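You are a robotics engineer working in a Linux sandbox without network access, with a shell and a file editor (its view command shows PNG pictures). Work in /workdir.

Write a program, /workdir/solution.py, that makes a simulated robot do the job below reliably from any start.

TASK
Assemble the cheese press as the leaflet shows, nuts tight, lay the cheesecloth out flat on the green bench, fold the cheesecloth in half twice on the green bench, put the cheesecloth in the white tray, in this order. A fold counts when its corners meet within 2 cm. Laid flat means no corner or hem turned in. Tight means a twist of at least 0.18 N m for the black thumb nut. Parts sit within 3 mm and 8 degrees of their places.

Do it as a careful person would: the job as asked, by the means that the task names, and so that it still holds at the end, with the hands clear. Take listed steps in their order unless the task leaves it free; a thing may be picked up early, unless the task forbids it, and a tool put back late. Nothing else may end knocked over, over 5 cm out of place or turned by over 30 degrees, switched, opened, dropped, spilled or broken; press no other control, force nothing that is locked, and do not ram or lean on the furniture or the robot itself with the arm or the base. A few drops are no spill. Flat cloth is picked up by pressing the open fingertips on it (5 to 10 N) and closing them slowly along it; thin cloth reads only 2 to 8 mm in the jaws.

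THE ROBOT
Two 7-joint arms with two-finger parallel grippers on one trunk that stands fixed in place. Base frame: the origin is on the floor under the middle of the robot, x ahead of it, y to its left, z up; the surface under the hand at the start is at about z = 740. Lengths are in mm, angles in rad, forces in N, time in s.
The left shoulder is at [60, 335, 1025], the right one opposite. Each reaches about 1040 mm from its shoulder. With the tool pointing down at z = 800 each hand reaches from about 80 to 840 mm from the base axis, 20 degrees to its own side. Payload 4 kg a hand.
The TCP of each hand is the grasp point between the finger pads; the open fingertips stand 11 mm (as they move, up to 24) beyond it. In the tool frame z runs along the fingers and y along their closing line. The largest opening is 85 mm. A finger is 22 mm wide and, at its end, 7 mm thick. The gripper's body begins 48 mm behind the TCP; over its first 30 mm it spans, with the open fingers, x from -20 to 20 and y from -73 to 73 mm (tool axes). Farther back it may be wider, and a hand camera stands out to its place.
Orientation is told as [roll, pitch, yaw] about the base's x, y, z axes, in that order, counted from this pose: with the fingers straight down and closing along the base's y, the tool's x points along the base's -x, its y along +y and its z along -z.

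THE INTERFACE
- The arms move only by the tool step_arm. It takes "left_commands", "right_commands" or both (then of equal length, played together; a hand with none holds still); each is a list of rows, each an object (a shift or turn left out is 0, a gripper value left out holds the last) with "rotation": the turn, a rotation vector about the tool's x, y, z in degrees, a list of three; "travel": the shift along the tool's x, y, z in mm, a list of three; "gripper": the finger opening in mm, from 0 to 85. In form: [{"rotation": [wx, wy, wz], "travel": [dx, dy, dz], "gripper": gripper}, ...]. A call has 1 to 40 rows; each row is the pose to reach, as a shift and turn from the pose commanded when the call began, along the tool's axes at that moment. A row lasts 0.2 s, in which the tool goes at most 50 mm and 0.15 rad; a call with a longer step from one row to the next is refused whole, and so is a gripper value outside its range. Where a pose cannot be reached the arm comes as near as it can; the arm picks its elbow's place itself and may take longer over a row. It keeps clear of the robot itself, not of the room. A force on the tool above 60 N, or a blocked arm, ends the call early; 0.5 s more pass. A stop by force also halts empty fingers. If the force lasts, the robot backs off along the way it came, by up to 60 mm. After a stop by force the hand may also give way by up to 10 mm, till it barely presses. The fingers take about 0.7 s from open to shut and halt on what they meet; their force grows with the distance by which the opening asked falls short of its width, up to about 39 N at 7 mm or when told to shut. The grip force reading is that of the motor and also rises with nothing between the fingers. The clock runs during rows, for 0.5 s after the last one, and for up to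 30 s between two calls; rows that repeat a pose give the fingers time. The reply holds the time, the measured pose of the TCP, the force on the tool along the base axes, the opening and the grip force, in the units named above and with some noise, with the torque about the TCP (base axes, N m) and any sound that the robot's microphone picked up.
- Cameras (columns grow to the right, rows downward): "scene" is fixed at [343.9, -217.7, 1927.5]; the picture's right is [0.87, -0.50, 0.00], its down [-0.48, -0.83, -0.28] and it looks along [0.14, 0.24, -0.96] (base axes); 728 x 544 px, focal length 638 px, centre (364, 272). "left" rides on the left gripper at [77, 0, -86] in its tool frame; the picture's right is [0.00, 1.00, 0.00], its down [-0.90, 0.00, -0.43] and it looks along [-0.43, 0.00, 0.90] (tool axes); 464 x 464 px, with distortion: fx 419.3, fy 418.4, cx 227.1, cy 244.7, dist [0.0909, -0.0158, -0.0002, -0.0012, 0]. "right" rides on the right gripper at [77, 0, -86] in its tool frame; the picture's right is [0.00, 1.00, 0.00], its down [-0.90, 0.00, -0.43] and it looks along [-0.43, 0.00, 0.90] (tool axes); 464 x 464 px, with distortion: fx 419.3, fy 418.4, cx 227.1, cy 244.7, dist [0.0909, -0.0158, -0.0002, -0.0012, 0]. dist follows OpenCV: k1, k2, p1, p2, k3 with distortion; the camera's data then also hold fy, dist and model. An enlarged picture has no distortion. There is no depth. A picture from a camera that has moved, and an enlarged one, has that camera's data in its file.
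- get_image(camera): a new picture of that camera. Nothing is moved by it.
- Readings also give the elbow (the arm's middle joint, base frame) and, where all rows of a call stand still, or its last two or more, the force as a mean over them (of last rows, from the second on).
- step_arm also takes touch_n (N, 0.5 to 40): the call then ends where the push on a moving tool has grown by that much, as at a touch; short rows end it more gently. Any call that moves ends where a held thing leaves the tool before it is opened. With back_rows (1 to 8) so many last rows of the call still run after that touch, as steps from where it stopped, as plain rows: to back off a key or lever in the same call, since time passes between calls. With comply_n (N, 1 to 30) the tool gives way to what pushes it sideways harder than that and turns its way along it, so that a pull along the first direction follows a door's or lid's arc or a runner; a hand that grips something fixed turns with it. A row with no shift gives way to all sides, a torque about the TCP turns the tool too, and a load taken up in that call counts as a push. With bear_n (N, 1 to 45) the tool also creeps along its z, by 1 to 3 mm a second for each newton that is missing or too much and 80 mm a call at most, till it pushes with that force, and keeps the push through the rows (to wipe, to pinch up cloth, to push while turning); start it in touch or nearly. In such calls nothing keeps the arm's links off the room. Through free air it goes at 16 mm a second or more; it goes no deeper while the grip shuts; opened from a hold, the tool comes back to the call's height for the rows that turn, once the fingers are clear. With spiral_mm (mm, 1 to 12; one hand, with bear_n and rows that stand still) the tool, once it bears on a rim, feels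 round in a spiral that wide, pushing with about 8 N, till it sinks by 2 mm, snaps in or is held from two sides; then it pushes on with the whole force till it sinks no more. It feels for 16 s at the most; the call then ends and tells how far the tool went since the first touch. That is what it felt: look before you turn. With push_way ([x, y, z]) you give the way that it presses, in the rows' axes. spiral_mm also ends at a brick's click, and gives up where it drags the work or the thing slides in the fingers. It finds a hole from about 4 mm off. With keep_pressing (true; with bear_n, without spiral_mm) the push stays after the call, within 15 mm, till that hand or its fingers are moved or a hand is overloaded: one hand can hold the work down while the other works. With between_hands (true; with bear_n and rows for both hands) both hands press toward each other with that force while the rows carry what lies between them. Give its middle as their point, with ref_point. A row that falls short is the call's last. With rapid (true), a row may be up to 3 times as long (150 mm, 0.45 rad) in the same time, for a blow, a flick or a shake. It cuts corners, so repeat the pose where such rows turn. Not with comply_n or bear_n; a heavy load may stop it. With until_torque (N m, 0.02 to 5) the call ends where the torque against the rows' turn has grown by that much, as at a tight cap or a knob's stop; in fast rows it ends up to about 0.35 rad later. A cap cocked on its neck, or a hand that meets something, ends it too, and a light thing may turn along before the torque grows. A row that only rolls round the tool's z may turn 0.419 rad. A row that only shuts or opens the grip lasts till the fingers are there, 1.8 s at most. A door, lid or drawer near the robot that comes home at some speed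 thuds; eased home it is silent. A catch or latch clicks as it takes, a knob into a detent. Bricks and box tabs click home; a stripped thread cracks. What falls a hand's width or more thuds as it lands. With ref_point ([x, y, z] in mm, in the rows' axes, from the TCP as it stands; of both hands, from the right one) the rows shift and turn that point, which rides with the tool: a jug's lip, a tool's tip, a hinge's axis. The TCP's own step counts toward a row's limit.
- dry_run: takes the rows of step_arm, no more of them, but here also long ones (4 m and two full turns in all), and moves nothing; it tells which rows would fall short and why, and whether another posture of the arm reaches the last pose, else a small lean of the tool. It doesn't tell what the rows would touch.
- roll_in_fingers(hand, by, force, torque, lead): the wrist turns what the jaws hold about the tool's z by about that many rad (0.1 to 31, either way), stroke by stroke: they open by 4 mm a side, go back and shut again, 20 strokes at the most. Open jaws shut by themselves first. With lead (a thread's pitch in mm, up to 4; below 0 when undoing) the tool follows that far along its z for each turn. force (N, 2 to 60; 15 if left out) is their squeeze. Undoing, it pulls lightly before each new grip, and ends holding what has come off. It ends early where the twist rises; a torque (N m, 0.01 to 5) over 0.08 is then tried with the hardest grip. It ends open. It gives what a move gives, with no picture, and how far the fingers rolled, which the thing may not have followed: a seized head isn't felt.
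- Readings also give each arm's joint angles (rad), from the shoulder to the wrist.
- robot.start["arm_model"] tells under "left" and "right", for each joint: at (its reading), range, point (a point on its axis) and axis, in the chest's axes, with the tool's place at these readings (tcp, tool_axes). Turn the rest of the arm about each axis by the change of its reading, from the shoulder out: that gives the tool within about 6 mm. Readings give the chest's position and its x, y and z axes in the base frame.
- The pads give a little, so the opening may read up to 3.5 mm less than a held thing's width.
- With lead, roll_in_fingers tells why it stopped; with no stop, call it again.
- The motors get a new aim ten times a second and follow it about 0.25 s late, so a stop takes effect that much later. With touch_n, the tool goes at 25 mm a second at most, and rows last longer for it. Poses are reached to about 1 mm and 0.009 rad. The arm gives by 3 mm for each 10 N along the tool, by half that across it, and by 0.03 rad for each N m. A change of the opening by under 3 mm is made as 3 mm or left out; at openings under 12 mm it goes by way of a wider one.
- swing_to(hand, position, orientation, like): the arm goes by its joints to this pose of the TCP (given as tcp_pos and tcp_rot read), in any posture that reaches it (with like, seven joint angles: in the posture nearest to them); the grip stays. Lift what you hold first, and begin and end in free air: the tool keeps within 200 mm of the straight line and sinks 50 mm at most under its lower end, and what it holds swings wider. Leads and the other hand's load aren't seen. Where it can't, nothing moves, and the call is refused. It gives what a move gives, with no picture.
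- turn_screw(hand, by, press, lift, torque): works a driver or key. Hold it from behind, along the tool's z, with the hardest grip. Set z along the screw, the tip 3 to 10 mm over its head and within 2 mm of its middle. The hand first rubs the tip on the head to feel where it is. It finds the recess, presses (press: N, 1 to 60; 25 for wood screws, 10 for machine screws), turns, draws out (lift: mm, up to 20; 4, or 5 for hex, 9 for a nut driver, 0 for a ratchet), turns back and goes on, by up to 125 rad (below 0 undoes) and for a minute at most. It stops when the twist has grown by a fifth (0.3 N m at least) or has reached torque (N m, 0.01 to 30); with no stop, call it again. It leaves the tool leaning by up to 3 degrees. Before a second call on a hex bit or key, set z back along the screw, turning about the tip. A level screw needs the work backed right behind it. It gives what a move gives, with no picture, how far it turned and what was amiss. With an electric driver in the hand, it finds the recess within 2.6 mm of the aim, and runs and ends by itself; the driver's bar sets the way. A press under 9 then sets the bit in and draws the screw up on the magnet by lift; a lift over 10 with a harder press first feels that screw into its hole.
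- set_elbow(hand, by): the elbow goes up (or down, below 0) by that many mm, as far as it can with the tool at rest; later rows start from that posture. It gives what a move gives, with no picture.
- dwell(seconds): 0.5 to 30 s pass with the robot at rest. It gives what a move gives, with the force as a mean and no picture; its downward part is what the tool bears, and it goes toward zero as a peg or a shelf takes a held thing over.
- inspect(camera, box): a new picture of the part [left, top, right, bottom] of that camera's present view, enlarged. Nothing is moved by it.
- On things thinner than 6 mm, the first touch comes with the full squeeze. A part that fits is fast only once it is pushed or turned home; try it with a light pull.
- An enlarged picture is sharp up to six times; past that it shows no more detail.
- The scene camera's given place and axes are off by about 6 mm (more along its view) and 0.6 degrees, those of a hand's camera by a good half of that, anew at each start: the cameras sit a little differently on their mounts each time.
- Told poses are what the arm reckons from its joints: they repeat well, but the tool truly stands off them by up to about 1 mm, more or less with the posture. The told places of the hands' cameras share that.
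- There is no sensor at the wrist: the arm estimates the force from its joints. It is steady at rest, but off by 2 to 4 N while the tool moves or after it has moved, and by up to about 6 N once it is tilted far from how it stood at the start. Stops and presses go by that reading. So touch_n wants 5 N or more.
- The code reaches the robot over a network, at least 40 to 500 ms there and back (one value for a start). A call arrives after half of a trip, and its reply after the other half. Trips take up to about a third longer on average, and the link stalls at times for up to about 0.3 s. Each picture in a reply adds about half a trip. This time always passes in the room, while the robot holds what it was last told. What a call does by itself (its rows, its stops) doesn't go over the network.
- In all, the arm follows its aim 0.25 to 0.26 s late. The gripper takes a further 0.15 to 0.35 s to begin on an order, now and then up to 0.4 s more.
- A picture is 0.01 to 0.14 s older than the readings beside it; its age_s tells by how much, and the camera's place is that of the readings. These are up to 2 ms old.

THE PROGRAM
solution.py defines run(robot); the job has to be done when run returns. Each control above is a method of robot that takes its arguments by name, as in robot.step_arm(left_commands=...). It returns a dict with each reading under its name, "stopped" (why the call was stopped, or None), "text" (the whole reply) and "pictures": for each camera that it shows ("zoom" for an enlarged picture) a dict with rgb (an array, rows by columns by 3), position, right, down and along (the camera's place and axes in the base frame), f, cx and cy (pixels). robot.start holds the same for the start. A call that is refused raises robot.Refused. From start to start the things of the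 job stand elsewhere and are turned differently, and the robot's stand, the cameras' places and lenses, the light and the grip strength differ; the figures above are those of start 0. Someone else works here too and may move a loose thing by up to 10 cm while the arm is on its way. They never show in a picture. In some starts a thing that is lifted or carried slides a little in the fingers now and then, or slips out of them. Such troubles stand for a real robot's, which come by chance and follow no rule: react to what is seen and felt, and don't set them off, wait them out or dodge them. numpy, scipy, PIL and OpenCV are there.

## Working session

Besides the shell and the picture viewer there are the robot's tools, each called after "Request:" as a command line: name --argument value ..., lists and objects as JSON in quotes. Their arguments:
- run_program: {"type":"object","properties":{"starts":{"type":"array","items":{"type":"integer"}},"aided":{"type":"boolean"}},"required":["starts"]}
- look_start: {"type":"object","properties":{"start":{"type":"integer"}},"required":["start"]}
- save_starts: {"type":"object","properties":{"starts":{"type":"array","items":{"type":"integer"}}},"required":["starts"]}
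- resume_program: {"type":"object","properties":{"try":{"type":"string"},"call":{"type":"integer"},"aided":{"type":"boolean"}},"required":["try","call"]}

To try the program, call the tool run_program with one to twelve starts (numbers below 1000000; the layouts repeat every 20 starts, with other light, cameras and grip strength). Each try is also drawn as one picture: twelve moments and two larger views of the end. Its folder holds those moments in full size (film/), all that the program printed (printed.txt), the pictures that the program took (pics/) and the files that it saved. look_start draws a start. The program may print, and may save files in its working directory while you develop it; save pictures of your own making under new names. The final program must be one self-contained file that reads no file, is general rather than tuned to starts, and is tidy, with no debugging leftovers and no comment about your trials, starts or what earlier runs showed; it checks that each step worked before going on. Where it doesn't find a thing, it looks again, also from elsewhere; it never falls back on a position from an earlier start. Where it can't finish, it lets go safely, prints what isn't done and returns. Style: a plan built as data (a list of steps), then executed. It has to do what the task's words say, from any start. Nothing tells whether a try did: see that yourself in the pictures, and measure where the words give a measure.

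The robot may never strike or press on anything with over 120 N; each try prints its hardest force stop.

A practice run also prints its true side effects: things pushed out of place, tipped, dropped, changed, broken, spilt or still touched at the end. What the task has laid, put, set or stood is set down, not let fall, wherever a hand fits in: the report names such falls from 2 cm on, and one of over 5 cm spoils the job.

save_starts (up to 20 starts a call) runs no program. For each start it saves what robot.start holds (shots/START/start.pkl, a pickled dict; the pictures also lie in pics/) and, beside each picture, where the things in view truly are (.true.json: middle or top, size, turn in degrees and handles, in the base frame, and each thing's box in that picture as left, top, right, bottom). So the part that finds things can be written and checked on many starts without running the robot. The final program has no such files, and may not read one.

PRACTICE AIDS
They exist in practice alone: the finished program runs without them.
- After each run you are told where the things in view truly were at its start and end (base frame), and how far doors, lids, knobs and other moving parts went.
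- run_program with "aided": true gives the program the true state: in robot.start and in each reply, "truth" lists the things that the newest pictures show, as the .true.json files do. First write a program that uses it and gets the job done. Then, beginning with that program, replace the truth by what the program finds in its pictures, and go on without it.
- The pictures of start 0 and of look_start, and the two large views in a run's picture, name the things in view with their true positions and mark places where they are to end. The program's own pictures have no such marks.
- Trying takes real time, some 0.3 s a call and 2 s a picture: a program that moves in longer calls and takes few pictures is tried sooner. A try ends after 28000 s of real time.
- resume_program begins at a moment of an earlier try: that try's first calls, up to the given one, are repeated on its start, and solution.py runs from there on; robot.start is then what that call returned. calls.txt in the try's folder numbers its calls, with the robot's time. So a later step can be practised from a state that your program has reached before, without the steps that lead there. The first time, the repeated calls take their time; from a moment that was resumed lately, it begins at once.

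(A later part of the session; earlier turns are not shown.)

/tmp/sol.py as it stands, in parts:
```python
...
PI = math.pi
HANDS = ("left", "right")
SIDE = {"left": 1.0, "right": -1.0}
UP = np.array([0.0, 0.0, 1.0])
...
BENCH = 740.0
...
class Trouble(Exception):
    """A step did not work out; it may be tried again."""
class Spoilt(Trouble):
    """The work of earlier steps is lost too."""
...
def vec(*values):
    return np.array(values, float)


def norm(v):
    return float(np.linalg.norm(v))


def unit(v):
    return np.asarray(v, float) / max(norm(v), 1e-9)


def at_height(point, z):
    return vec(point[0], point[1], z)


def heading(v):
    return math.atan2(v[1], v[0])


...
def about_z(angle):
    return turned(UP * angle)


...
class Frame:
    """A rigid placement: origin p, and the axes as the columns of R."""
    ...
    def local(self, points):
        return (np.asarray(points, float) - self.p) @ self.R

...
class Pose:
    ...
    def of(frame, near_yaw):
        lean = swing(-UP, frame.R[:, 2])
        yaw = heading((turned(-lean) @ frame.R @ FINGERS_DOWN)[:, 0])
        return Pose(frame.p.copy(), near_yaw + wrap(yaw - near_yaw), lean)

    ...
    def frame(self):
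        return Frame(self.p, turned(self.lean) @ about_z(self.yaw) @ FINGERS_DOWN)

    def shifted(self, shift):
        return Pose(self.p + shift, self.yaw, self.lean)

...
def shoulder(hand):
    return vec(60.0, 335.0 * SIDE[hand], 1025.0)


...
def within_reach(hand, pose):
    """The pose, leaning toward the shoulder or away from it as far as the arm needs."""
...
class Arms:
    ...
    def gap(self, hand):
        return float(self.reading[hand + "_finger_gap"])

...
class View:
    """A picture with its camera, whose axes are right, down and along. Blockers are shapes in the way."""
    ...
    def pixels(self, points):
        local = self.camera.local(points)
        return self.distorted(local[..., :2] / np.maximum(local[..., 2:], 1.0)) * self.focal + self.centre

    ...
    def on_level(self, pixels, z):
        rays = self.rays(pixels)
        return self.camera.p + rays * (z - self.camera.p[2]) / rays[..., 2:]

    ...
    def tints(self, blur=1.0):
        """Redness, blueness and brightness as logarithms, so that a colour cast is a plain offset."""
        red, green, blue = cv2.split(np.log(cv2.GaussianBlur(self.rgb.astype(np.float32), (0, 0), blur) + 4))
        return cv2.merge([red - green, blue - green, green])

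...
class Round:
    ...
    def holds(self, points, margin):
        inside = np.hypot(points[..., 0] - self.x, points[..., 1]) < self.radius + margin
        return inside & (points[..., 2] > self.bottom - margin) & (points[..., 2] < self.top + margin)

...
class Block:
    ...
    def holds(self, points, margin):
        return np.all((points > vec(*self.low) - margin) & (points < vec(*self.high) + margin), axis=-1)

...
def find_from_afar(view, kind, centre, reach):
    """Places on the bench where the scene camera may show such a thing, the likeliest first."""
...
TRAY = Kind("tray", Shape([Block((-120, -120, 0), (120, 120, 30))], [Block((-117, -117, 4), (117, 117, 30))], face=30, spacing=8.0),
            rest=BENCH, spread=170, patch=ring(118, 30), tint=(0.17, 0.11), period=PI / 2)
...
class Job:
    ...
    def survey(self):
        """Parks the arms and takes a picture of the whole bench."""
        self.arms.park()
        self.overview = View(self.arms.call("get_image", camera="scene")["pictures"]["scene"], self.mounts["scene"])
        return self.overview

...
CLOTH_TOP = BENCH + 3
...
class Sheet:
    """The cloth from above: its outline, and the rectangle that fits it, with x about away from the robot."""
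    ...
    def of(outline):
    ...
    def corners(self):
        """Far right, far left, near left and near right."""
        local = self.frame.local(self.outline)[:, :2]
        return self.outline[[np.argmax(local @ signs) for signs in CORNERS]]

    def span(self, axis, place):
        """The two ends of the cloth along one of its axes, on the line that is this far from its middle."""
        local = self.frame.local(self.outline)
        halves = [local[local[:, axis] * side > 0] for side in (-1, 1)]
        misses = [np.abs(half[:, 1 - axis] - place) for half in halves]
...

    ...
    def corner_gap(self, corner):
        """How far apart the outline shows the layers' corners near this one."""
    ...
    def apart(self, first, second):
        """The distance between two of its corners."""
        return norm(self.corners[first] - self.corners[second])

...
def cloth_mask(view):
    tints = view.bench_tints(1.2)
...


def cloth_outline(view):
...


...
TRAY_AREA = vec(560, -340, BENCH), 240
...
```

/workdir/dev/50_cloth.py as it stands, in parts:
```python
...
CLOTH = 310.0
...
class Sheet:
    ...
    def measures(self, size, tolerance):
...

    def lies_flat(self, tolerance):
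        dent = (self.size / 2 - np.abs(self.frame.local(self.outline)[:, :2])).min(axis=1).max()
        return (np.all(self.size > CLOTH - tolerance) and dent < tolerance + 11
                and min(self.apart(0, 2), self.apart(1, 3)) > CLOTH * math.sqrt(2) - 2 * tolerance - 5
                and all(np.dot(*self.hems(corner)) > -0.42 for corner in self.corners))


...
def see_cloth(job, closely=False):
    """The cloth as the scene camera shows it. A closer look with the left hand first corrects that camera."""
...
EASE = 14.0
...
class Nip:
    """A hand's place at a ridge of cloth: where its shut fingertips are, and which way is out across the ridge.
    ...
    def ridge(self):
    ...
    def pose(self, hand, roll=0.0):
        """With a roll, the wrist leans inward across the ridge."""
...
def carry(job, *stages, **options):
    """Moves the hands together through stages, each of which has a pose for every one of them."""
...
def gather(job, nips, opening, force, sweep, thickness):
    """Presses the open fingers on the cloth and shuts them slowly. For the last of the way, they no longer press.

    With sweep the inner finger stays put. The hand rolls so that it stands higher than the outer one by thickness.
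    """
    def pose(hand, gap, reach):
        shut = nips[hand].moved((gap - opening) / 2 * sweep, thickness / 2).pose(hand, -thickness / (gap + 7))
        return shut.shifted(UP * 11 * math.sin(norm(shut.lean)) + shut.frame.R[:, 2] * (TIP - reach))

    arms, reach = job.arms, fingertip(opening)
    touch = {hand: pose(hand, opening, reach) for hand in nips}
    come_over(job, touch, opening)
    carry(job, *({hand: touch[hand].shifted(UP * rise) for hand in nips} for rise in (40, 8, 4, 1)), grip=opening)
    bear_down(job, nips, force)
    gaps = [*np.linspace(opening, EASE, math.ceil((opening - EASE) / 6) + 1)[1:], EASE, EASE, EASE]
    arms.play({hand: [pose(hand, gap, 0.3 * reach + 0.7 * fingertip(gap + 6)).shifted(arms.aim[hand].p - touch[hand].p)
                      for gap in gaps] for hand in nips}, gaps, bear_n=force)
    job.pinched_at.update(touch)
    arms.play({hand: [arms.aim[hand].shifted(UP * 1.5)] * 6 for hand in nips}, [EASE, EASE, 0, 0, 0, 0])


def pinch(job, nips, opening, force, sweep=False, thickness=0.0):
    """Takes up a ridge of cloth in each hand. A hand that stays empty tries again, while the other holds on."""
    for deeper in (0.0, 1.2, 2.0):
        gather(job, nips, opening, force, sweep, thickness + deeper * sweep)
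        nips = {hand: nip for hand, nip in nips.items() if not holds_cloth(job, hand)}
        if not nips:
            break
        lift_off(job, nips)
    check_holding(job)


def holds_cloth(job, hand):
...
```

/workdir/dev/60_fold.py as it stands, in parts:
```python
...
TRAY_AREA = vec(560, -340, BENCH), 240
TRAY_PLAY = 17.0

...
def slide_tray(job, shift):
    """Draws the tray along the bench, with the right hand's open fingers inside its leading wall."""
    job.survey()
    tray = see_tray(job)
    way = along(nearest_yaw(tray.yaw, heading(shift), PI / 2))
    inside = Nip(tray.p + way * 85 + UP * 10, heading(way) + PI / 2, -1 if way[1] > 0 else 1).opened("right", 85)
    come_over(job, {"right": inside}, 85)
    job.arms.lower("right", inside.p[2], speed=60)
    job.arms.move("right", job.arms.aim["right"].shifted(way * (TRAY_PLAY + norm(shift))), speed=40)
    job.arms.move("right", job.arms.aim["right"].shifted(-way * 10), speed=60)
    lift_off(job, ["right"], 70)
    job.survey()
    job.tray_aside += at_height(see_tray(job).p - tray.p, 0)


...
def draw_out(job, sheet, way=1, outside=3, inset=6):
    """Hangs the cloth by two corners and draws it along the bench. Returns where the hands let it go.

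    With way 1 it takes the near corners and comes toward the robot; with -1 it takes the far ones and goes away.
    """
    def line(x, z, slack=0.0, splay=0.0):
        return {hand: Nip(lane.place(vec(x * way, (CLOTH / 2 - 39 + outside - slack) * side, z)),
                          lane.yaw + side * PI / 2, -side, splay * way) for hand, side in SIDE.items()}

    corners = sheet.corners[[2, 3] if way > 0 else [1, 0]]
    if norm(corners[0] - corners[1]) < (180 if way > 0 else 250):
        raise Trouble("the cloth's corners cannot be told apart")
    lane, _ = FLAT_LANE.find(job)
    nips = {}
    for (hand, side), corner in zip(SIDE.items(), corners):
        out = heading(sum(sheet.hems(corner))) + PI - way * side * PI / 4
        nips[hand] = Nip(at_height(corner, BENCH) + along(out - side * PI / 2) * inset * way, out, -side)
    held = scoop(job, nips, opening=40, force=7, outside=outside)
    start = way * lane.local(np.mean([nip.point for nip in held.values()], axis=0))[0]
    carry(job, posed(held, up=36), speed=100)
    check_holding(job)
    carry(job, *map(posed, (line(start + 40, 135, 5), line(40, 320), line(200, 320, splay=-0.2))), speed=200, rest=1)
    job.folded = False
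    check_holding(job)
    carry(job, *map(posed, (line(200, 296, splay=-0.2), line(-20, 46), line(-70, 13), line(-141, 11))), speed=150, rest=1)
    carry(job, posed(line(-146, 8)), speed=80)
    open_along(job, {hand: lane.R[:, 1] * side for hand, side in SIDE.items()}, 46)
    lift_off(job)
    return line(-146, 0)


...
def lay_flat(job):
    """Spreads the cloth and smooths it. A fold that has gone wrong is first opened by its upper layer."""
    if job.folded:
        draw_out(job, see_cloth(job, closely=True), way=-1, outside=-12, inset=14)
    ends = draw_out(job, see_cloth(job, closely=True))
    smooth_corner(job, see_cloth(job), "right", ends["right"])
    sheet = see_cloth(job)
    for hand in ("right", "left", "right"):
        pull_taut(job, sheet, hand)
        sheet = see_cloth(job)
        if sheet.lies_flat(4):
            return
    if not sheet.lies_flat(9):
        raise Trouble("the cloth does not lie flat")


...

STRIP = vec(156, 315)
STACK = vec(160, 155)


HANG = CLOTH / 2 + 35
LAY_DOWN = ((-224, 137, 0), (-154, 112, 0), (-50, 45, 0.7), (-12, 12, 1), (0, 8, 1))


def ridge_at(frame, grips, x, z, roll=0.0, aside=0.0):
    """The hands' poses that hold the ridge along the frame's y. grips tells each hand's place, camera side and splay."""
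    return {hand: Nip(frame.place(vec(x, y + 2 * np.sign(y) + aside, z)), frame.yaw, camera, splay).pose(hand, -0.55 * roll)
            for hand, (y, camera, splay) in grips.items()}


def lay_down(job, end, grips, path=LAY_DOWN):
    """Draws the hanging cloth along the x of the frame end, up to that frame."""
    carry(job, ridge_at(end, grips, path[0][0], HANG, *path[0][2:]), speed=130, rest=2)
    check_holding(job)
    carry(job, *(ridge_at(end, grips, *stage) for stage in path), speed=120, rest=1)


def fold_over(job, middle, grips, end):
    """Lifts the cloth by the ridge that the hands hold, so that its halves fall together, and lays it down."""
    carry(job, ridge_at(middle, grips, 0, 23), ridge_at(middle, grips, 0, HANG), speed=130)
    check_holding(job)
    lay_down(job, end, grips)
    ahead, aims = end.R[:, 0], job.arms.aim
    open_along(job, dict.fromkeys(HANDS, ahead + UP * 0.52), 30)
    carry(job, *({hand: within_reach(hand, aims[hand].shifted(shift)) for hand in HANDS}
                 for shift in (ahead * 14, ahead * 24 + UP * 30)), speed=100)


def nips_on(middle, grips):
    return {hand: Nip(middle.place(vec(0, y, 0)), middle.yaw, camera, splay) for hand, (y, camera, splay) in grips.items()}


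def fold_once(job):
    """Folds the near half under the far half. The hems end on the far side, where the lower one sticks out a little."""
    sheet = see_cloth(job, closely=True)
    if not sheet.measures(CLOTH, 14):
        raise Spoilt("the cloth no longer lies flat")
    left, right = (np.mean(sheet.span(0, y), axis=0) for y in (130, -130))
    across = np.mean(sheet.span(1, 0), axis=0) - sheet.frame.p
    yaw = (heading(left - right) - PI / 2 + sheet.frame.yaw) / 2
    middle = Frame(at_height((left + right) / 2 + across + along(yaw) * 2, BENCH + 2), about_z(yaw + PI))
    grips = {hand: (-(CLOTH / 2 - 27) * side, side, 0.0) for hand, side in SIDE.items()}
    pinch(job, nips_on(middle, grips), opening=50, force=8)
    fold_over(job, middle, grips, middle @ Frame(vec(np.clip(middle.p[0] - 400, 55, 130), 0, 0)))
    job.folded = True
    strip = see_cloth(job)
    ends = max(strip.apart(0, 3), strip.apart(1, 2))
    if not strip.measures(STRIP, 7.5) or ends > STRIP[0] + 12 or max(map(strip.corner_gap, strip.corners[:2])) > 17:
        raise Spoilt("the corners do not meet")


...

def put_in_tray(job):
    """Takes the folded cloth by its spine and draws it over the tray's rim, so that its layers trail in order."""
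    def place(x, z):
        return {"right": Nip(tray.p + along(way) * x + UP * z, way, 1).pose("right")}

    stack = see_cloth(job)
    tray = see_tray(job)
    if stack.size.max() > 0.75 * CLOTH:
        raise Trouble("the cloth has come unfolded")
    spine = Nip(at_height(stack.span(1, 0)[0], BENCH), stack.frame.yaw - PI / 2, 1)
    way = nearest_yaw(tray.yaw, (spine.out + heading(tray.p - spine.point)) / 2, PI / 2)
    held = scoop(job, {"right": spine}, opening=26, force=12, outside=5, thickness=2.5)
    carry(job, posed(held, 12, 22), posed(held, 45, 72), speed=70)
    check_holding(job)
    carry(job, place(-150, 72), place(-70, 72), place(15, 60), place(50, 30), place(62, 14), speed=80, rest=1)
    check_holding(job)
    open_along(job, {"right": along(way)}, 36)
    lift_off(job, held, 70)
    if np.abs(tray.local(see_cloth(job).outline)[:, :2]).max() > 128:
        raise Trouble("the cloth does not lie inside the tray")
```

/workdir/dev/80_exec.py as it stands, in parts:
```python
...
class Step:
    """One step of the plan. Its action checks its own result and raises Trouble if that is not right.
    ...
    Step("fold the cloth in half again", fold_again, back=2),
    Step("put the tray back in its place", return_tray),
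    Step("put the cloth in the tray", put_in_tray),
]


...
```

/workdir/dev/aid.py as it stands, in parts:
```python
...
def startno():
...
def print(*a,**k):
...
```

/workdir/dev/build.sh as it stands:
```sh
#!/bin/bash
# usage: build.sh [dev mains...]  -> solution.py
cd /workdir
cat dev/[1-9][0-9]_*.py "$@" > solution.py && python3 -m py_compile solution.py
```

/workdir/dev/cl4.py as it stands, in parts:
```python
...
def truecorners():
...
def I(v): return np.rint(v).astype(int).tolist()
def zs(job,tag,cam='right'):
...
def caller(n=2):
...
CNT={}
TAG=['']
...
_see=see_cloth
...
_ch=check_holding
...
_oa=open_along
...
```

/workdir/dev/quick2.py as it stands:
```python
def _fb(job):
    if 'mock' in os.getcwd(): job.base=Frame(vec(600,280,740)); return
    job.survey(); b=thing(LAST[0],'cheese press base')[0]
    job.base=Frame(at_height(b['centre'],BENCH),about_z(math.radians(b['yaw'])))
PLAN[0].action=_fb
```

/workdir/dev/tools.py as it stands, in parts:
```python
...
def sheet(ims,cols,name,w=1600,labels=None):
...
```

```bash
cd /workdir; cat > dev/off5.py <<'E'
import sys,glob,pickle,re
exec(open('/tmp/sol.py').read())
np.set_printoptions(precision=2,suppress=True,linewidth=200)
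def creases(view,sheet):
    mask=cloth_mask(view)
    px=norm(view.pixels(sheet.frame.p)-view.pixels(sheet.frame.p+vec(1,0,0)))
    light=view.tints(1.5*px)[...,2]
    slope=np.hypot(*np.gradient(light))*px
    inner=cv2.distanceTransform(mask,cv2.DIST_L2,3)>6*px
    P=sheet.frame.local(view.on_level(np.argwhere(inner)[:,::-1],CLOTH_TOP)); s=slope[inner]
    near=P[:,0]<0
    return np.array([np.percentile(s[near],q) for q in(50,99,99.7)]+[np.percentile(s[near&(np.abs(P[:,1])>90)],99)])*100,px
for r in sys.argv[1:]:
  for d in sorted(glob.glob(f'runs/{r}_*')):
    for b in sorted(glob.glob(d+'/s*_zF1.pkl')):
        pic,m,K=pickle.load(open(b,'rb')); v=View(pic,m); s=Sheet.of(cloth_outline(v)); D=s.frame.local(K)
        L=s.frame.local(s.outline); sp=L[(L[:,0]<-40)]
        dent=(s.size/2-np.abs(sp[:,:2])).min(axis=1).max()
        print(d[5:],*creases(v,s),'dent %.0f'%dent,s.size.round(),(D[0]-D[3])[:2].round(),(D[1]-D[2])[:2].round(),'ends',round(s.apart(0,3)),round(s.apart(1,2)),'gap',[round(s.corner_gap(c)) for c in s.corners[:2]])
E
python3 dev/off5.py 074 073 072 | sed 's/ 1\.[0-9]\{5,\}//'
```

```text
074_start18 [ 0.6   9.42 18.96 13.21] dent 8 [152. 316.] [ -7. -20.] [ 62. -21.] ends 150 166 gap [21, 0]
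074_start18 [0.61 1.89 2.27 1.52] dent 4 [156. 319.] [  4. -10.] [ 8. -9.] ends 156 145 gap [0, 12]
074_start19 [0.63 2.47 3.03 1.55] dent 4 [155. 315.] [ 5. -2.] [-1. -3.] ends 150 155 gap [0, 0]
074_start21 [0.63 2.25 2.7  2.29] dent 13 [149. 314.] [-7. -1.] [ 1. -6.] ends 139 153 gap [9, 0]
074_start22 [0.62 1.9  3.97 3.05] dent 19 [148. 308.] [-6.  1.] [ 7. -9.] ends 155 124 gap [0, 13]
074_start23 [0.66 2.1  2.56 1.47] dent 3 [156. 317.] [-2. -2.] [ 4. -2.] ends 152 155 gap [0, 0]
074_start24 [0.72 2.55 2.92 1.85] dent 5 [155. 317.] [ 1. -3.] [ 3. -6.] ends 147 155 gap [0, 0]
074_start26 [0.73 2.77 3.41 1.95] dent 5 [152. 317.] [ 31. -17.] [ 4. -4.] ends 139 160 gap [0, 7]
074_start27 [0.56 2.05 2.66 1.37] dent 3 [153. 311.] [2. 5.] [ 0. -2.] ends 146 154 gap [0, 0]
074_start28 [0.65 2.09 2.45 1.66] dent 5 [155. 312.] [2. 3.] [ 6. -1.] ends 150 154 gap [0, 0]
074_start73 [0.6  1.67 1.89 1.77] dent 4 [156. 318.] [-0. -2.] [ 8. -5.] ends 151 156 gap [0, 10]
073_start18 [0.55 1.58 3.23 1.49] dent 7 [179. 321.] [-66. -17.] [-31. -27.] ends 185 167 gap [0, 0]
073_start19 [0.66 4.24 6.3  5.91] dent 9 [155. 319.] [ -1. -10.] [ 24. -11.] ends 152 148 gap [0, 25]
073_start22 [0.59 1.61 2.   1.6 ] dent 6 [162. 318.] [ 1. 16.] [-31.  18.] ends 149 170 gap [0, 0]
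073_start25 [0.69 2.25 2.54 1.81] dent 3 [156. 320.] [-2. -2.] [ 1. -7.] ends 153 157 gap [0, 0]
073_start32 [0.59 1.75 2.15 1.53] dent 3 [156. 317.] [ 1. -7.] [ 6. -4.] ends 152 158 gap [0, 8]
073_start73 [0.7  5.14 7.84 5.95] dent 26 [133. 197.] [-42. -23.] [  6. -36.] ends 159 136 gap [49, 38]
072_start18 [0.56 1.74 2.07 1.37] dent 5 [155. 319.] [ 1. -9.] [ 10. -13.] ends 149 143 gap [0, 16]
072_start19 [0.71 3.32 4.13 1.71] dent 5 [155. 318.] [ 12. -21.] [ 2. -6.] ends 151 154 gap [0, 8]
072_start25 [0.64 2.13 2.55 1.57] dent 6 [156. 318.] [ 4. -1.] [ 5. -6.] ends 150 151 gap [0, 7]
072_start26 [0.67 2.1  2.46 1.61] dent 4 [156. 321.] [-1. -2.] [11. -5.] ends 150 157 gap [0, 13]
072_start32 [0.59 2.4  2.8  1.89] dent 4 [155. 319.] [ 5. -2.] [-0. -3.] ends 151 159 gap [0, 0]
072_start73 [0.58 1.6  1.83 1.69] dent 4 [157. 318.] [-5. -4.] [ 4. -8.] ends 150 152 gap [8, 8]
```

```bash
cd /workdir; grep -n -A12 'far left' runs/074_start21/log.txt | cut -c1-260; grep ' L ' runs/074_start21/log.txt; grep -h "short\|blocked" runs/074_start{18,19,23,24,26,27,28,73}/log.txt | cut -c1-200; cat > dev/off6.py <<'E'
import sys,glob,pickle,re,json
exec(open('/tmp/sol.py').read())
from PIL import Image
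for n in(18,19,21,24,27,28,73):
    fs=sorted(glob.glob(f'runs/074_start{n}/pics/*_scene.png'))
    out=[]
    for f in (fs[2],fs[-1]):
        c=json.load(open(f[:-4]+'.json')); c['rgb']=np.array(Image.open(f))
        if n==18 and f==fs[2]: print(c.keys())
        c.setdefault('f',c.get('focal_px',c.get('fx')))
        v=View(c)
        out.append([(t.p.round(),round(math.degrees(t.yaw))) for t in find_from_afar(v,TRAY,*TRAY_AREA)[:2]])
    print(n,*out)
E
python3 dev/off6.py; grep -n "TRAY" dev/25_models.py dev/30_parts.py; grep -n -A42 "^def find_from_afar" dev/25_models.py dev/30_parts.py dev/20_vision.py | cut -d- -f3- | cut -c1-170
```

```text
13: far left
14-  E 31/33 x [-5, 14, -9, -11] y [-6, 13, -8, -3]
15-  F 38/39 x [-6, 18, -10, -10] y [-7, 15, -11, -8]
16-  #125 step_arm: left hand out of reach, approached as far as the arm can: row 16 (row 16: the arm would meet the other arm; short by 12.0 mm and 0.035 rad)
17-     q [0.92, 1.31, -0.12, 0.5, 0.45, 1.59, -0.96] [-0.5, 0.95, -0.89, 2.28, 1.19, 0.15, 1.81]
18-  G 36/38 x [-20, 0, -26, -26] y [-1, 14, -11, -7]
19-  A 41/42 x [2, 24, -7, -5] y [14, 27, 1, 6]
20-F2 [151, 158] SPREAD 40/41 x [1, 16, -11, -7] y [1, -19, 10, 8] z [1, 1, 12, 5]
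21- g 4.0
22-T [149, 164] SPREAD 51/52 x [4, 15, -14, -5] y [7, -32, 11, 13] z [5, 5, 16, 9]
23-Done: the press is assembled and the folded cloth lies in the tray.
 L [430, -35] 0 10
 L [475, -55] 0 16
  #83 step_arm: stops so far: 1 | stopped in row 16 (left hand): the arm was blocked (arm near the other arm)
dict_keys(['position', 'right', 'down', 'along', 'f', 'cx', 'cy', 'age_s', 'rgb'])
18 [(array([ 523., -262.,  740.]), -14)] [(array([ 521., -267.,  740.]), -14)]
19 [(array([ 575., -357.,  740.]), -22)] [(array([ 574., -358.,  740.]), -22), (array([ 590., -317.,  740.]), -20)]
21 [(array([ 518., -345.,  740.]), 16)] [(array([ 515., -335.,  740.]), 17)]
24 [(array([ 562., -303.,  740.]), -19), (array([ 534., -294.,  740.]), -18)] [(array([ 557., -301.,  740.]), -18), (array([ 580., -309.,  740.]), -18)]
27 [(array([ 483., -262.,  740.]), -5), (array([ 478., -296.,  740.]), -3)] [(array([ 485., -256.,  740.]), -6), (array([ 490., -213.,  740.]), -7)]
28 [(array([ 668., -311.,  740.]), 13), (array([ 637., -317.,  740.]), 13)] [(array([ 668., -311.,  740.]), 13), (array([ 660., -277.,  740.]), 12)]
73 [(array([ 591., -340.,  740.]), -12)] [(array([ 592., -341.,  740.]), -12)]
dev/30_parts.py:25:TRAY = Kind("tray", Shape([Block((-120, -120, 0), (120, 120, 30))], [Block((-117, -117, 4), (117, 117, 30))], face=30, spacing=8.0),
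dev/25_models.py:246:def find_from_afar(view, kind, centre, reach):
    """Places on the bench where the scene camera may show such a thing, the likeliest first."""
    tints = view.bench_tints()
    off_colour = np.hypot((tints[..., 0] - kind.tint[0]) / 0.14, (tints[..., 1] - kind.tint[1]) / 0.1)
    overhang = 0.5 * (kind.rest + kind.shape.face - BENCH) * view.focal[0] / norm(view.camera.p - centre)
    likeness = ((0.2 + np.exp(-0.5 * off_colour ** 2)) * bench_area(tints, overhang)).astype(np.float32)
    scan = Scan(view, kind, at_height(centre, kind.rest), reach, 2.5, likeness)
    rated = []
    for rough in distinct([peak for yaw in kind.yaws(0, kind.period / 2) for peak in scan.peaks(about_z(yaw), 8)], 10)[:12]:
        frame = fit([view], kind.shape, rough, kind.doubt(level=True), (3, 2, 2))
        colour = float(np.mean(sample(likeness, view.pixels(frame.place(kind.patch)))))
        rated.append((agreement([view], kind.shape, frame) * min(1.0, colour + 0.1), frame))
    return distinct([item for item in rated if item[0] > 0.35], 25)


def find_nearby(view, kind, guess, reach):
    """The best placement of a thing within reach of guess in a hand's picture, and how well it agrees."""
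    scan = Scan(view, kind, guess.p, reach, 1.0 if kind.spread < 50 else 1.5)
    peaks = [peak for yaw in kind.yaws(guess.yaw, 0.13) for tilt in kind.tilts()
             for peak in scan.peaks(about_z(yaw) @ turned(tilt), 1)]
    frames = [fit([view], kind.shape, rough, kind.doubt(), (7, 5, 4, 3, 2, 2))
              for _, rough in sorted(peaks, key=lambda peak: -peak[0])[:12]]
    rated = [(frame, agreement([view], kind.shape, frame)) for frame in frames]
    return max(rated, key=lambda item: item[1] - 0.4 * min(item[0].tilt, 0.1))
```

```bash
cd /workdir; cat > dev/off7.py <<'E'
import sys,glob,pickle,re
exec(open('/tmp/sol.py').read())
np.set_printoptions(precision=1,suppress=True,linewidth=200)
R=[]
for r in sys.argv[1:]:
  for d in sorted(glob.glob(f'runs/{r}_*')):
    for b in sorted(glob.glob(d+'/s*_zF1.pkl')):
        pic,m,K=pickle.load(open(b,'rb')); v=View(pic,m); s=Sheet.of(cloth_outline(v)); D=s.frame.local(K)
        if max(norm(D[0]-D[3]),norm(D[1]-D[2]))>17: continue
        C=s.frame.local(s.corners); sp=[s.frame.local(np.mean(s.span(1,x),axis=0))[1] for x in(-50,-25,0,25,50)]
        hems=[s.frame.local(s.span(0,y))[1,0] for y in(-20,-10,0,10)]
        row=[D[:,1].mean(),D[:2,1].mean(),C[:2,1].mean(),C[2:,1].mean(),*sp,*hems]; R.append(row); print(d[5:],np.array(row))
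print(np.mean(R,0))
E
python3 dev/off7.py 072 073 074
```

```text
072_start18 [ 4.7 -0.8  0.   2.2  1.   0.4 -0.5 -0.5 -0.3 81.  81.4 81.4 80.6]
072_start25 [-0.2 -1.8 -0.4  2.7  1.1  0.5 -0.1 -0.6 -0.8 82.4 82.7 82.1 80.9]
072_start26 [-0.4 -2.2 -3.9  1.6  1.5  1.1 -0.2 -0.9 -1.5 80.3 80.2 79.7 78.9]
072_start32 [ 1.4  0.1 -2.1  1.9  1.7  0.8 -0.2 -0.7 -1.7 83.3 83.7 83.2 82. ]
072_start73 [-1.9 -4.9 -3.2  5.1  1.9  1.  -0.6 -1.  -1.4 82.5 83.1 82.6 81.3]
073_start25 [-1.3 -3.6 -2.   3.4  2.   0.9 -0.4 -0.9 -1.6 82.9 83.3 83.  81.9]
073_start32 [-1.6 -4.3 -4.8  2.9  1.4  1.2  0.  -0.7 -1.8 82.2 82.6 82.4 81.5]
074_start18 [-2.1 -6.6 -2.   2.7  0.6  0.5  0.1 -0.4 -0.8 81.7 82.  81.5 80.2]
074_start19 [-0.9 -2.1 -1.7  2.5  1.4  0.6 -0.4 -0.6 -1.  82.4 82.8 82.4 81.4]
074_start21 [-7.5 -9.4 -2.5 11.3  8.2  1.2 -0.9 -2.1 -2.8 79.6 79.9 79.6 78.7]
074_start22 [ 2.5  0.5  1.3  6.3 -9.6  2.4  1.2  1.6  1.7 79.1 79.6 79.5 78.3]
074_start23 [-3.7 -4.6 -2.5  2.7  2.   1.2 -0.3 -1.1 -1.6 82.1 82.6 82.3 81. ]
074_start24 [-5.9 -8.2 -1.7  3.   2.4  1.  -0.5 -1.3 -1.5 82.4 82.7 82.3 81. ]
074_start27 [-3.8 -3.  -2.   2.3  1.8  0.7 -0.5 -0.9 -1.2 81.6 81.8 81.4 80.4]
074_start28 [-4.1 -3.6 -1.5  2.8  1.6  0.7 -0.7 -0.9 -0.8 80.7 80.9 80.7 80. ]
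074_start73 [-1.4 -3.2 -3.7  4.4  1.3  0.7 -0.3 -0.7 -0.9 82.7 82.9 82.2 80.8]
[-1.6 -3.6 -2.1  3.6  1.3  0.9 -0.3 -0.7 -1.1 81.7 82.  81.6 80.6]
```

```bash
cd /workdir; cp dev/60_fold.py dev/old074_60_fold.txt; cp dev/50_cloth.py dev/old074_50_cloth.txt; python3 - <<'E'
import re
def sub(f,a,b):
    s=open(f).read(); assert s.count(a)==1,(f,a,s.count(a)); open(f,'w').write(s.replace(a,b))
F='dev/60_fold.py'; C='dev/50_cloth.py'; X='dev/80_exec.py'
sub(C,'''    gaps = [*np.linspace(opening, EASE, math.ceil((opening - EASE) / 6) + 1)[1:], EASE, EASE, EASE]
''','''    ease = max(EASE, opening - 36)
    gaps = [*np.linspace(opening, ease, math.ceil((opening - ease) / 6) + 1)[1:], ease, ease, ease]
''')
sub(C,'[EASE, EASE, 0, 0, 0, 0])','[ease, ease, 0, 0, 0, 0])')
sub(F,'TRAY_PLAY = 17.0','TRAY_PLAY = 11.0')
sub(F,'tray.p + way * 85 + UP * 10','tray.p + way * 92 + UP * 16')
sub(F,'''    if job.folded:
        draw_out(job, see_cloth(job, closely=True), way=-1, outside=-12, inset=14)
    ends = draw_out(job, see_cloth(job, closely=True))
''','''    sheet = see_cloth(job, closely=True)
    if job.folded and sheet.measures(STRIP, 45):
        draw_out(job, sheet, way=-1, outside=-20, inset=28)
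        sheet = see_cloth(job)
        if sheet.measures(STRIP, 45):
            raise Trouble("the fold has not opened")
    job.folded = False
    ends = draw_out(job, sheet)
''')
sub(F,'''    job.folded = False
    check_holding(job)
''','''    check_holding(job)
''')
s=open(F).read()
a=s.index('STRIP = vec(156, 315)'); b=s.index('def put_in_tray')
s=s[:a]+'''STRIP = vec(156, 315)
STACK = vec(160, 155)
HANG = CLOTH / 2 + 35

# Ways to lay hanging cloth down, as stages (x, z, roll, y) of the ridge. The slant takes the shear out of a stack.
STRAIGHT = ((-224, 137, 0, 0), (-154, 112, 0, 0), (-50, 45, 0.7, 0), (-12, 12, 1, 0), (0, 8, 1, 0))
SLANTED = ((-235, 160, 1, -45), (-190, 135, 1, -45), (-150, 100, 1, -45), (-95, 42, 1, -40), (-60, 14, 1, -30), (0, 8, 1, 0))


def ridge_at(frame, grips, x, z, roll=0.0, aside=0.0):
    """The hands' poses that hold the ridge along the frame's y. grips tells each hand's place, camera side and splay."""
    return {hand: Nip(frame.place(vec(x, y + 2 * np.sign(y) + aside, z)), frame.yaw, camera, splay).pose(hand, -0.55 * roll)
            for hand, (y, camera, splay) in grips.items()}


def raise_ridge(job, middle, grips, opening):
    """Pinches the cloth at both ends of the fold to be. Returns the thicker of the two holds."""
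    nips = {hand: Nip(middle.place(vec(0, y, 0)), middle.yaw, camera, splay) for hand, (y, camera, splay) in grips.items()}
    pinch(job, nips, opening, force=8)
    return max(map(job.arms.gap, HANDS))


def fold_over(job, middle, grips, distance, path):
    """Lifts the cloth by the ridge, so that its halves fall together, and lays it down this far along middle's x."""
    end = middle @ Frame(vec(distance, 0, 0))
    carry(job, ridge_at(middle, grips, 0, 23), ridge_at(middle, grips, 0, HANG), speed=130)
    check_holding(job)
    carry(job, ridge_at(end, grips, path[0][0], HANG, *path[0][2:]), speed=130, rest=2)
    check_holding(job)
    carry(job, *(ridge_at(end, grips, *stage) for stage in path), speed=120, rest=1)
    ahead, aims = end.R[:, 0], job.arms.aim
    open_along(job, dict.fromkeys(HANDS, ahead + UP * 0.52), 30)
    carry(job, *({hand: within_reach(hand, aims[hand].shifted(shift)) for hand in HANDS}
                 for shift in (ahead * 14, ahead * 24 + UP * 30)), speed=100)


def fold_once(job, opening=50):
    """Folds the near half under the far half. The hems end on the far side, where the lower one sticks out a little."""
    sheet = see_cloth(job, closely=True)
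    if not sheet.measures(CLOTH, 14):
        raise Spoilt("the cloth no longer lies flat")
    left, right = sheet.between(1, 2) - sheet.frame.R[:, 0] * 2.5, sheet.between(0, 3) - sheet.frame.R[:, 0] * 0.5
    across = unit(left - right)
    centre = right + across * np.dot(np.mean(sheet.span(1, 0), axis=0) - right, across)
    middle = Frame(at_height(centre, BENCH + 2), about_z(heading(across) + PI / 2))
    grips = {hand: (-(CLOTH / 2 - 27) * side, side, 0.0) for hand, side in SIDE.items()}
    if raise_ridge(job, middle, grips, opening) > 3.6:
        raise Spoilt("the cloth has bunched up in the fingers")
    fold_over(job, middle, grips, np.clip(centre[0] - 400, 55, 130), STRAIGHT)
    job.folded = True
    strip = see_cloth(job)
    ends = vec(strip.apart(0, 3), strip.apart(1, 2))
    if not strip.measures(STRIP, 7.5) or np.abs(ends - 153).max() > 10 or max(map(strip.corner_gap, strip.corners[:2])) > 16:
        raise Spoilt("the corners do not meet")


def fold_again(job, opening=48):
    """Folds the strip's right half under its left half.

    The hand at the hems leans so that its fingers bear on the lower one. So both layers rise in the ridge.
    """
    strip = see_cloth(job, closely=True)
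    if not strip.measures(STRIP, 12):
        raise Spoilt("the first fold has come apart")
    line = Frame(at_height(strip.between(2, 3), BENCH + 2), about_z(heading(strip.between(0, 1) - strip.between(2, 3))))
    spine, hem = line.local(strip.span(0, -10))[:, 0] + (5, -13)
    middle = line @ Frame(vec((spine + hem) / 2, 0, 0), about_z(-PI / 2))
    near, far = sorted(HANDS, key=lambda hand: abs(heading(middle.p - shoulder(hand)) - line.yaw))
    grips = {far: ((hem - spine) / 2, 1, 0.2), near: ((spine - hem) / 2, -1, 0.15)}
    if raise_ridge(job, middle, grips, opening) > 9.5:
        raise Trouble("the layers have not risen together")
    fold_over(job, middle, grips, 80, SLANTED)
    if not see_cloth(job).measures(STACK, 30):
        raise Spoilt("the ends do not meet")


'''+s[b:]
s=s.replace('opening=26, force=12, outside=5','opening=28, force=12, outside=7')
open(F,'w').write(s)
sub(C,'''    def lies_flat(self''','''    def between(self, first, second):
        """The point midway between two of its corners."""
        return self.corners[[first, second]].mean(axis=0)

    def lies_flat(self''')
sub(X,'''    Step("put the tray back in its place", return_tray),
    Step("put the cloth in the tray", put_in_tray),
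''','''    Step("put the cloth in the tray", put_in_tray),
    Step("put the tray back in its place", return_tray),
''')
E
cat > dev/main_h5.py <<'E'
N=startno()
PLAN[0].action=find_base if 'mock' not in os.getcwd() else _fb
def check_holding(job):
    if caller() in('pinch',): print(' g',*[job.arms.gap(h) for h in job.pinched_at])
    _ch(job)
_ga=gather
def gather(job,nips,*a):
    _ga(job,nips,*a)
    if not all(holds_cloth(job,h) for h in nips): print(' MISS',[h for h in nips if not holds_cloth(job,h)])
_pt=pull_taut
def pull_taut(job,sheet,hand):
    print(' p'+hand[0],I(sheet.size)); _pt(job,sheet,hand)
_do=draw_out
def draw_out(job,sheet,way=1,**k):
    r=_do(job,sheet,way,**k)
    if way<0: TAG[0]='U'; s=_see(job); print(' UNDO',I(s.size))
    return r
_rr=raise_ridge
def raise_ridge(job,middle,grips,opening):
    D=middle.local(truecorners())
    print(' off',opening,I([D[[0,3],0].mean(),D[[1,2],0].mean()]) if caller()=='fold_once' else I([D[[0,1],0].mean(),D[[2,3],0].mean()]))
    return _rr(job,middle,grips,opening)
_fo=fold_over
def fold_over(job,middle,grips,d,path):
    _fo(job,middle,grips,d,path)
def open_along(job,*a):
    if caller(4)=='fold_again': zs(job,'down',FAR[0] if 0 else 'left')
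    _oa(job,*a)
TURN=[0]
def f1(job):
    TURN[0]+=1
    fold_once(job,(50,56)[(N+TURN[0])%2])
    print(' OK',round(job.arms.reading['time_s']))
    if TURN[0]==1 and N in FORCE: raise Spoilt('forced')
FORCE=(19,21,22,23,24,26,27,28,73,25)
def f2(job): fold_again(job,(48,54)[(N//2)%2])
PLAN[10].action=f1; PLAN[11].action=f2
_att2=attempt
def attempt(job,name,action,*a):
    t=job.arms.reading['time_s']
    if name.startswith('lay') and t>330: print('TIME CAP'); return Trouble('cap')
    if name.startswith('fold the cloth in half') and t>520: print('TIME CAP'); return Trouble('cap')
    return _att2(job,name,action,*a)
PLAN[10].tries=3; PLAN[11].tries=2; PLAN[12].tries=2; PLAN[9].tries=3
if 'mock' in os.getcwd():
    Sheet.measures=lambda s,z,t:t!=45 or not setattr(s,'x',0) and CNT.get('lay_flat')==1; Sheet.lies_flat=lambda s,t:t>5; Sheet.corner_gap=lambda *a:0; Sheet.apart=lambda *a:160
    PLAN[8].action=lambda job:(job.survey(),setattr(job,'folded',True))
PLAN=PLAN[:1]+PLAN[8:]
E
dev/build.sh dev/aid.py dev/cl4.py dev/quick2.py dev/main_h5.py && python3 dev/mock.py 24; cat /tmp/mock_start24/log.txt
```

```text
24 calls 22 Not done: lay the cloth out flat; fold the cloth in half; fold the cloth in half again; put the clot
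  #1 get_image: 
  #2 swing_to: 
  #3 swing_to: 
  #4 get_image: 
  #5 get_image: 
  #6 inspect: 
  #7 swing_to: 
  #8 step_arm: 
  #9 get_image: 
  #10 swing_to: 
lay the cloth out flat: the cloth's corners cannot be told apart
  #11 get_image: 
  #12 inspect: 
  #13 swing_to: 
  #14 step_arm: 
  #15 get_image: 
  #16 swing_to: 
lay the cloth out flat: the cloth's corners cannot be told apart
  #17 get_image: 
  #18 inspect: 
  #19 swing_to: 
  #20 step_arm: 
  #21 get_image: 
  #22 swing_to: 
lay the cloth out flat: the cloth's corners cannot be told apart
Not done: lay the cloth out flat; fold the cloth in half; fold the cloth in half again; put the cloth in the tray; put the tray back in its place
```

```bash
cd /workdir; python3 - <<'E'
def sub(f,a,b):
    s=open(f).read(); assert s.count(a)==1,(f,a,s.count(a)); open(f,'w').write(s.replace(a,b))
sub('dev/60_fold.py','''    corners = sheet.corners[[2, 3] if way > 0 else [1, 0]]
    if norm(corners[0] - corners[1]) < (180 if way > 0 else 250):
''','''    taken = [2, 3] if way > 0 else [1, 0]
    if sheet.apart(*taken) < (180 if way > 0 else 250):
''')
sub('dev/60_fold.py','zip(SIDE.items(), corners):','zip(SIDE.items(), sheet.corners[taken]):')
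sub('dev/main_h5.py','Sheet.apart=lambda *a:160',"Sheet.apart=lambda *a:160 if caller()=='fold_once' else 300")
E
dev/build.sh dev/aid.py dev/cl4.py dev/quick2.py dev/main_h5.py && python3 dev/mock.py 24; grep -v ': *$' /tmp/mock_start24/log.txt | cut -c1-150
```

```text
24 calls 242 Not done: put the cloth in the tray; put the tray back in its place
 L [480, 20] 0 -10
 g 3.0 3.0
 UNDO [245, 206]
 L [480, 20] 0 -10
 g 3.0 3.0
 pr [245, 206]
 pl [245, 206]
 pr [245, 206]
F0 [245, 206] K [132, -115] [143, 71] [-149, 79] [-113, -138] 0.57
 off 56 [9, 10]
 g 3.0 3.0
F1 [245, 206] miss [245, 23, 0] [292, -8, 0] gap [0, 0]
 OK 0
fold the cloth in half: forced
 L [480, 20] 0 -10
 g 3.0 3.0
 UNDO [245, 206]
 L [480, 20] 0 -10
 g 3.0 3.0
 pr [245, 206]
 pl [245, 206]
 pr [245, 206]
F0 [245, 206] K [132, -115] [143, 71] [-149, 79] [-113, -138] 0.57
 off 50 [9, 10]
 g 3.0 3.0
F1 [245, 206] miss [245, 23, 0] [292, -8, 0] gap [0, 0]
 OK 0
 off 48 [12, 14]
 g 3.0 3.0
F2 [245, 206] SPREAD 342/342 x [129, 140, -153, -116] y [-89, 96, 105, -112] z [1, 1, 1, 1]
put the cloth in the tray: the cloth has come unfolded
put the cloth in the tray: the cloth has come unfolded
Not done: put the cloth in the tray; put the tray back in its place
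```

```bash
cd /workdir; sed -i 's/^FORCE=.*/FORCE=(20,29,10,11,14,15,16,17,21,22,24)/' dev/main_h5.py; dev/build.sh dev/aid.py dev/cl4.py dev/quick2.py dev/main_h5.py && echo ok
```

```text
ok
```

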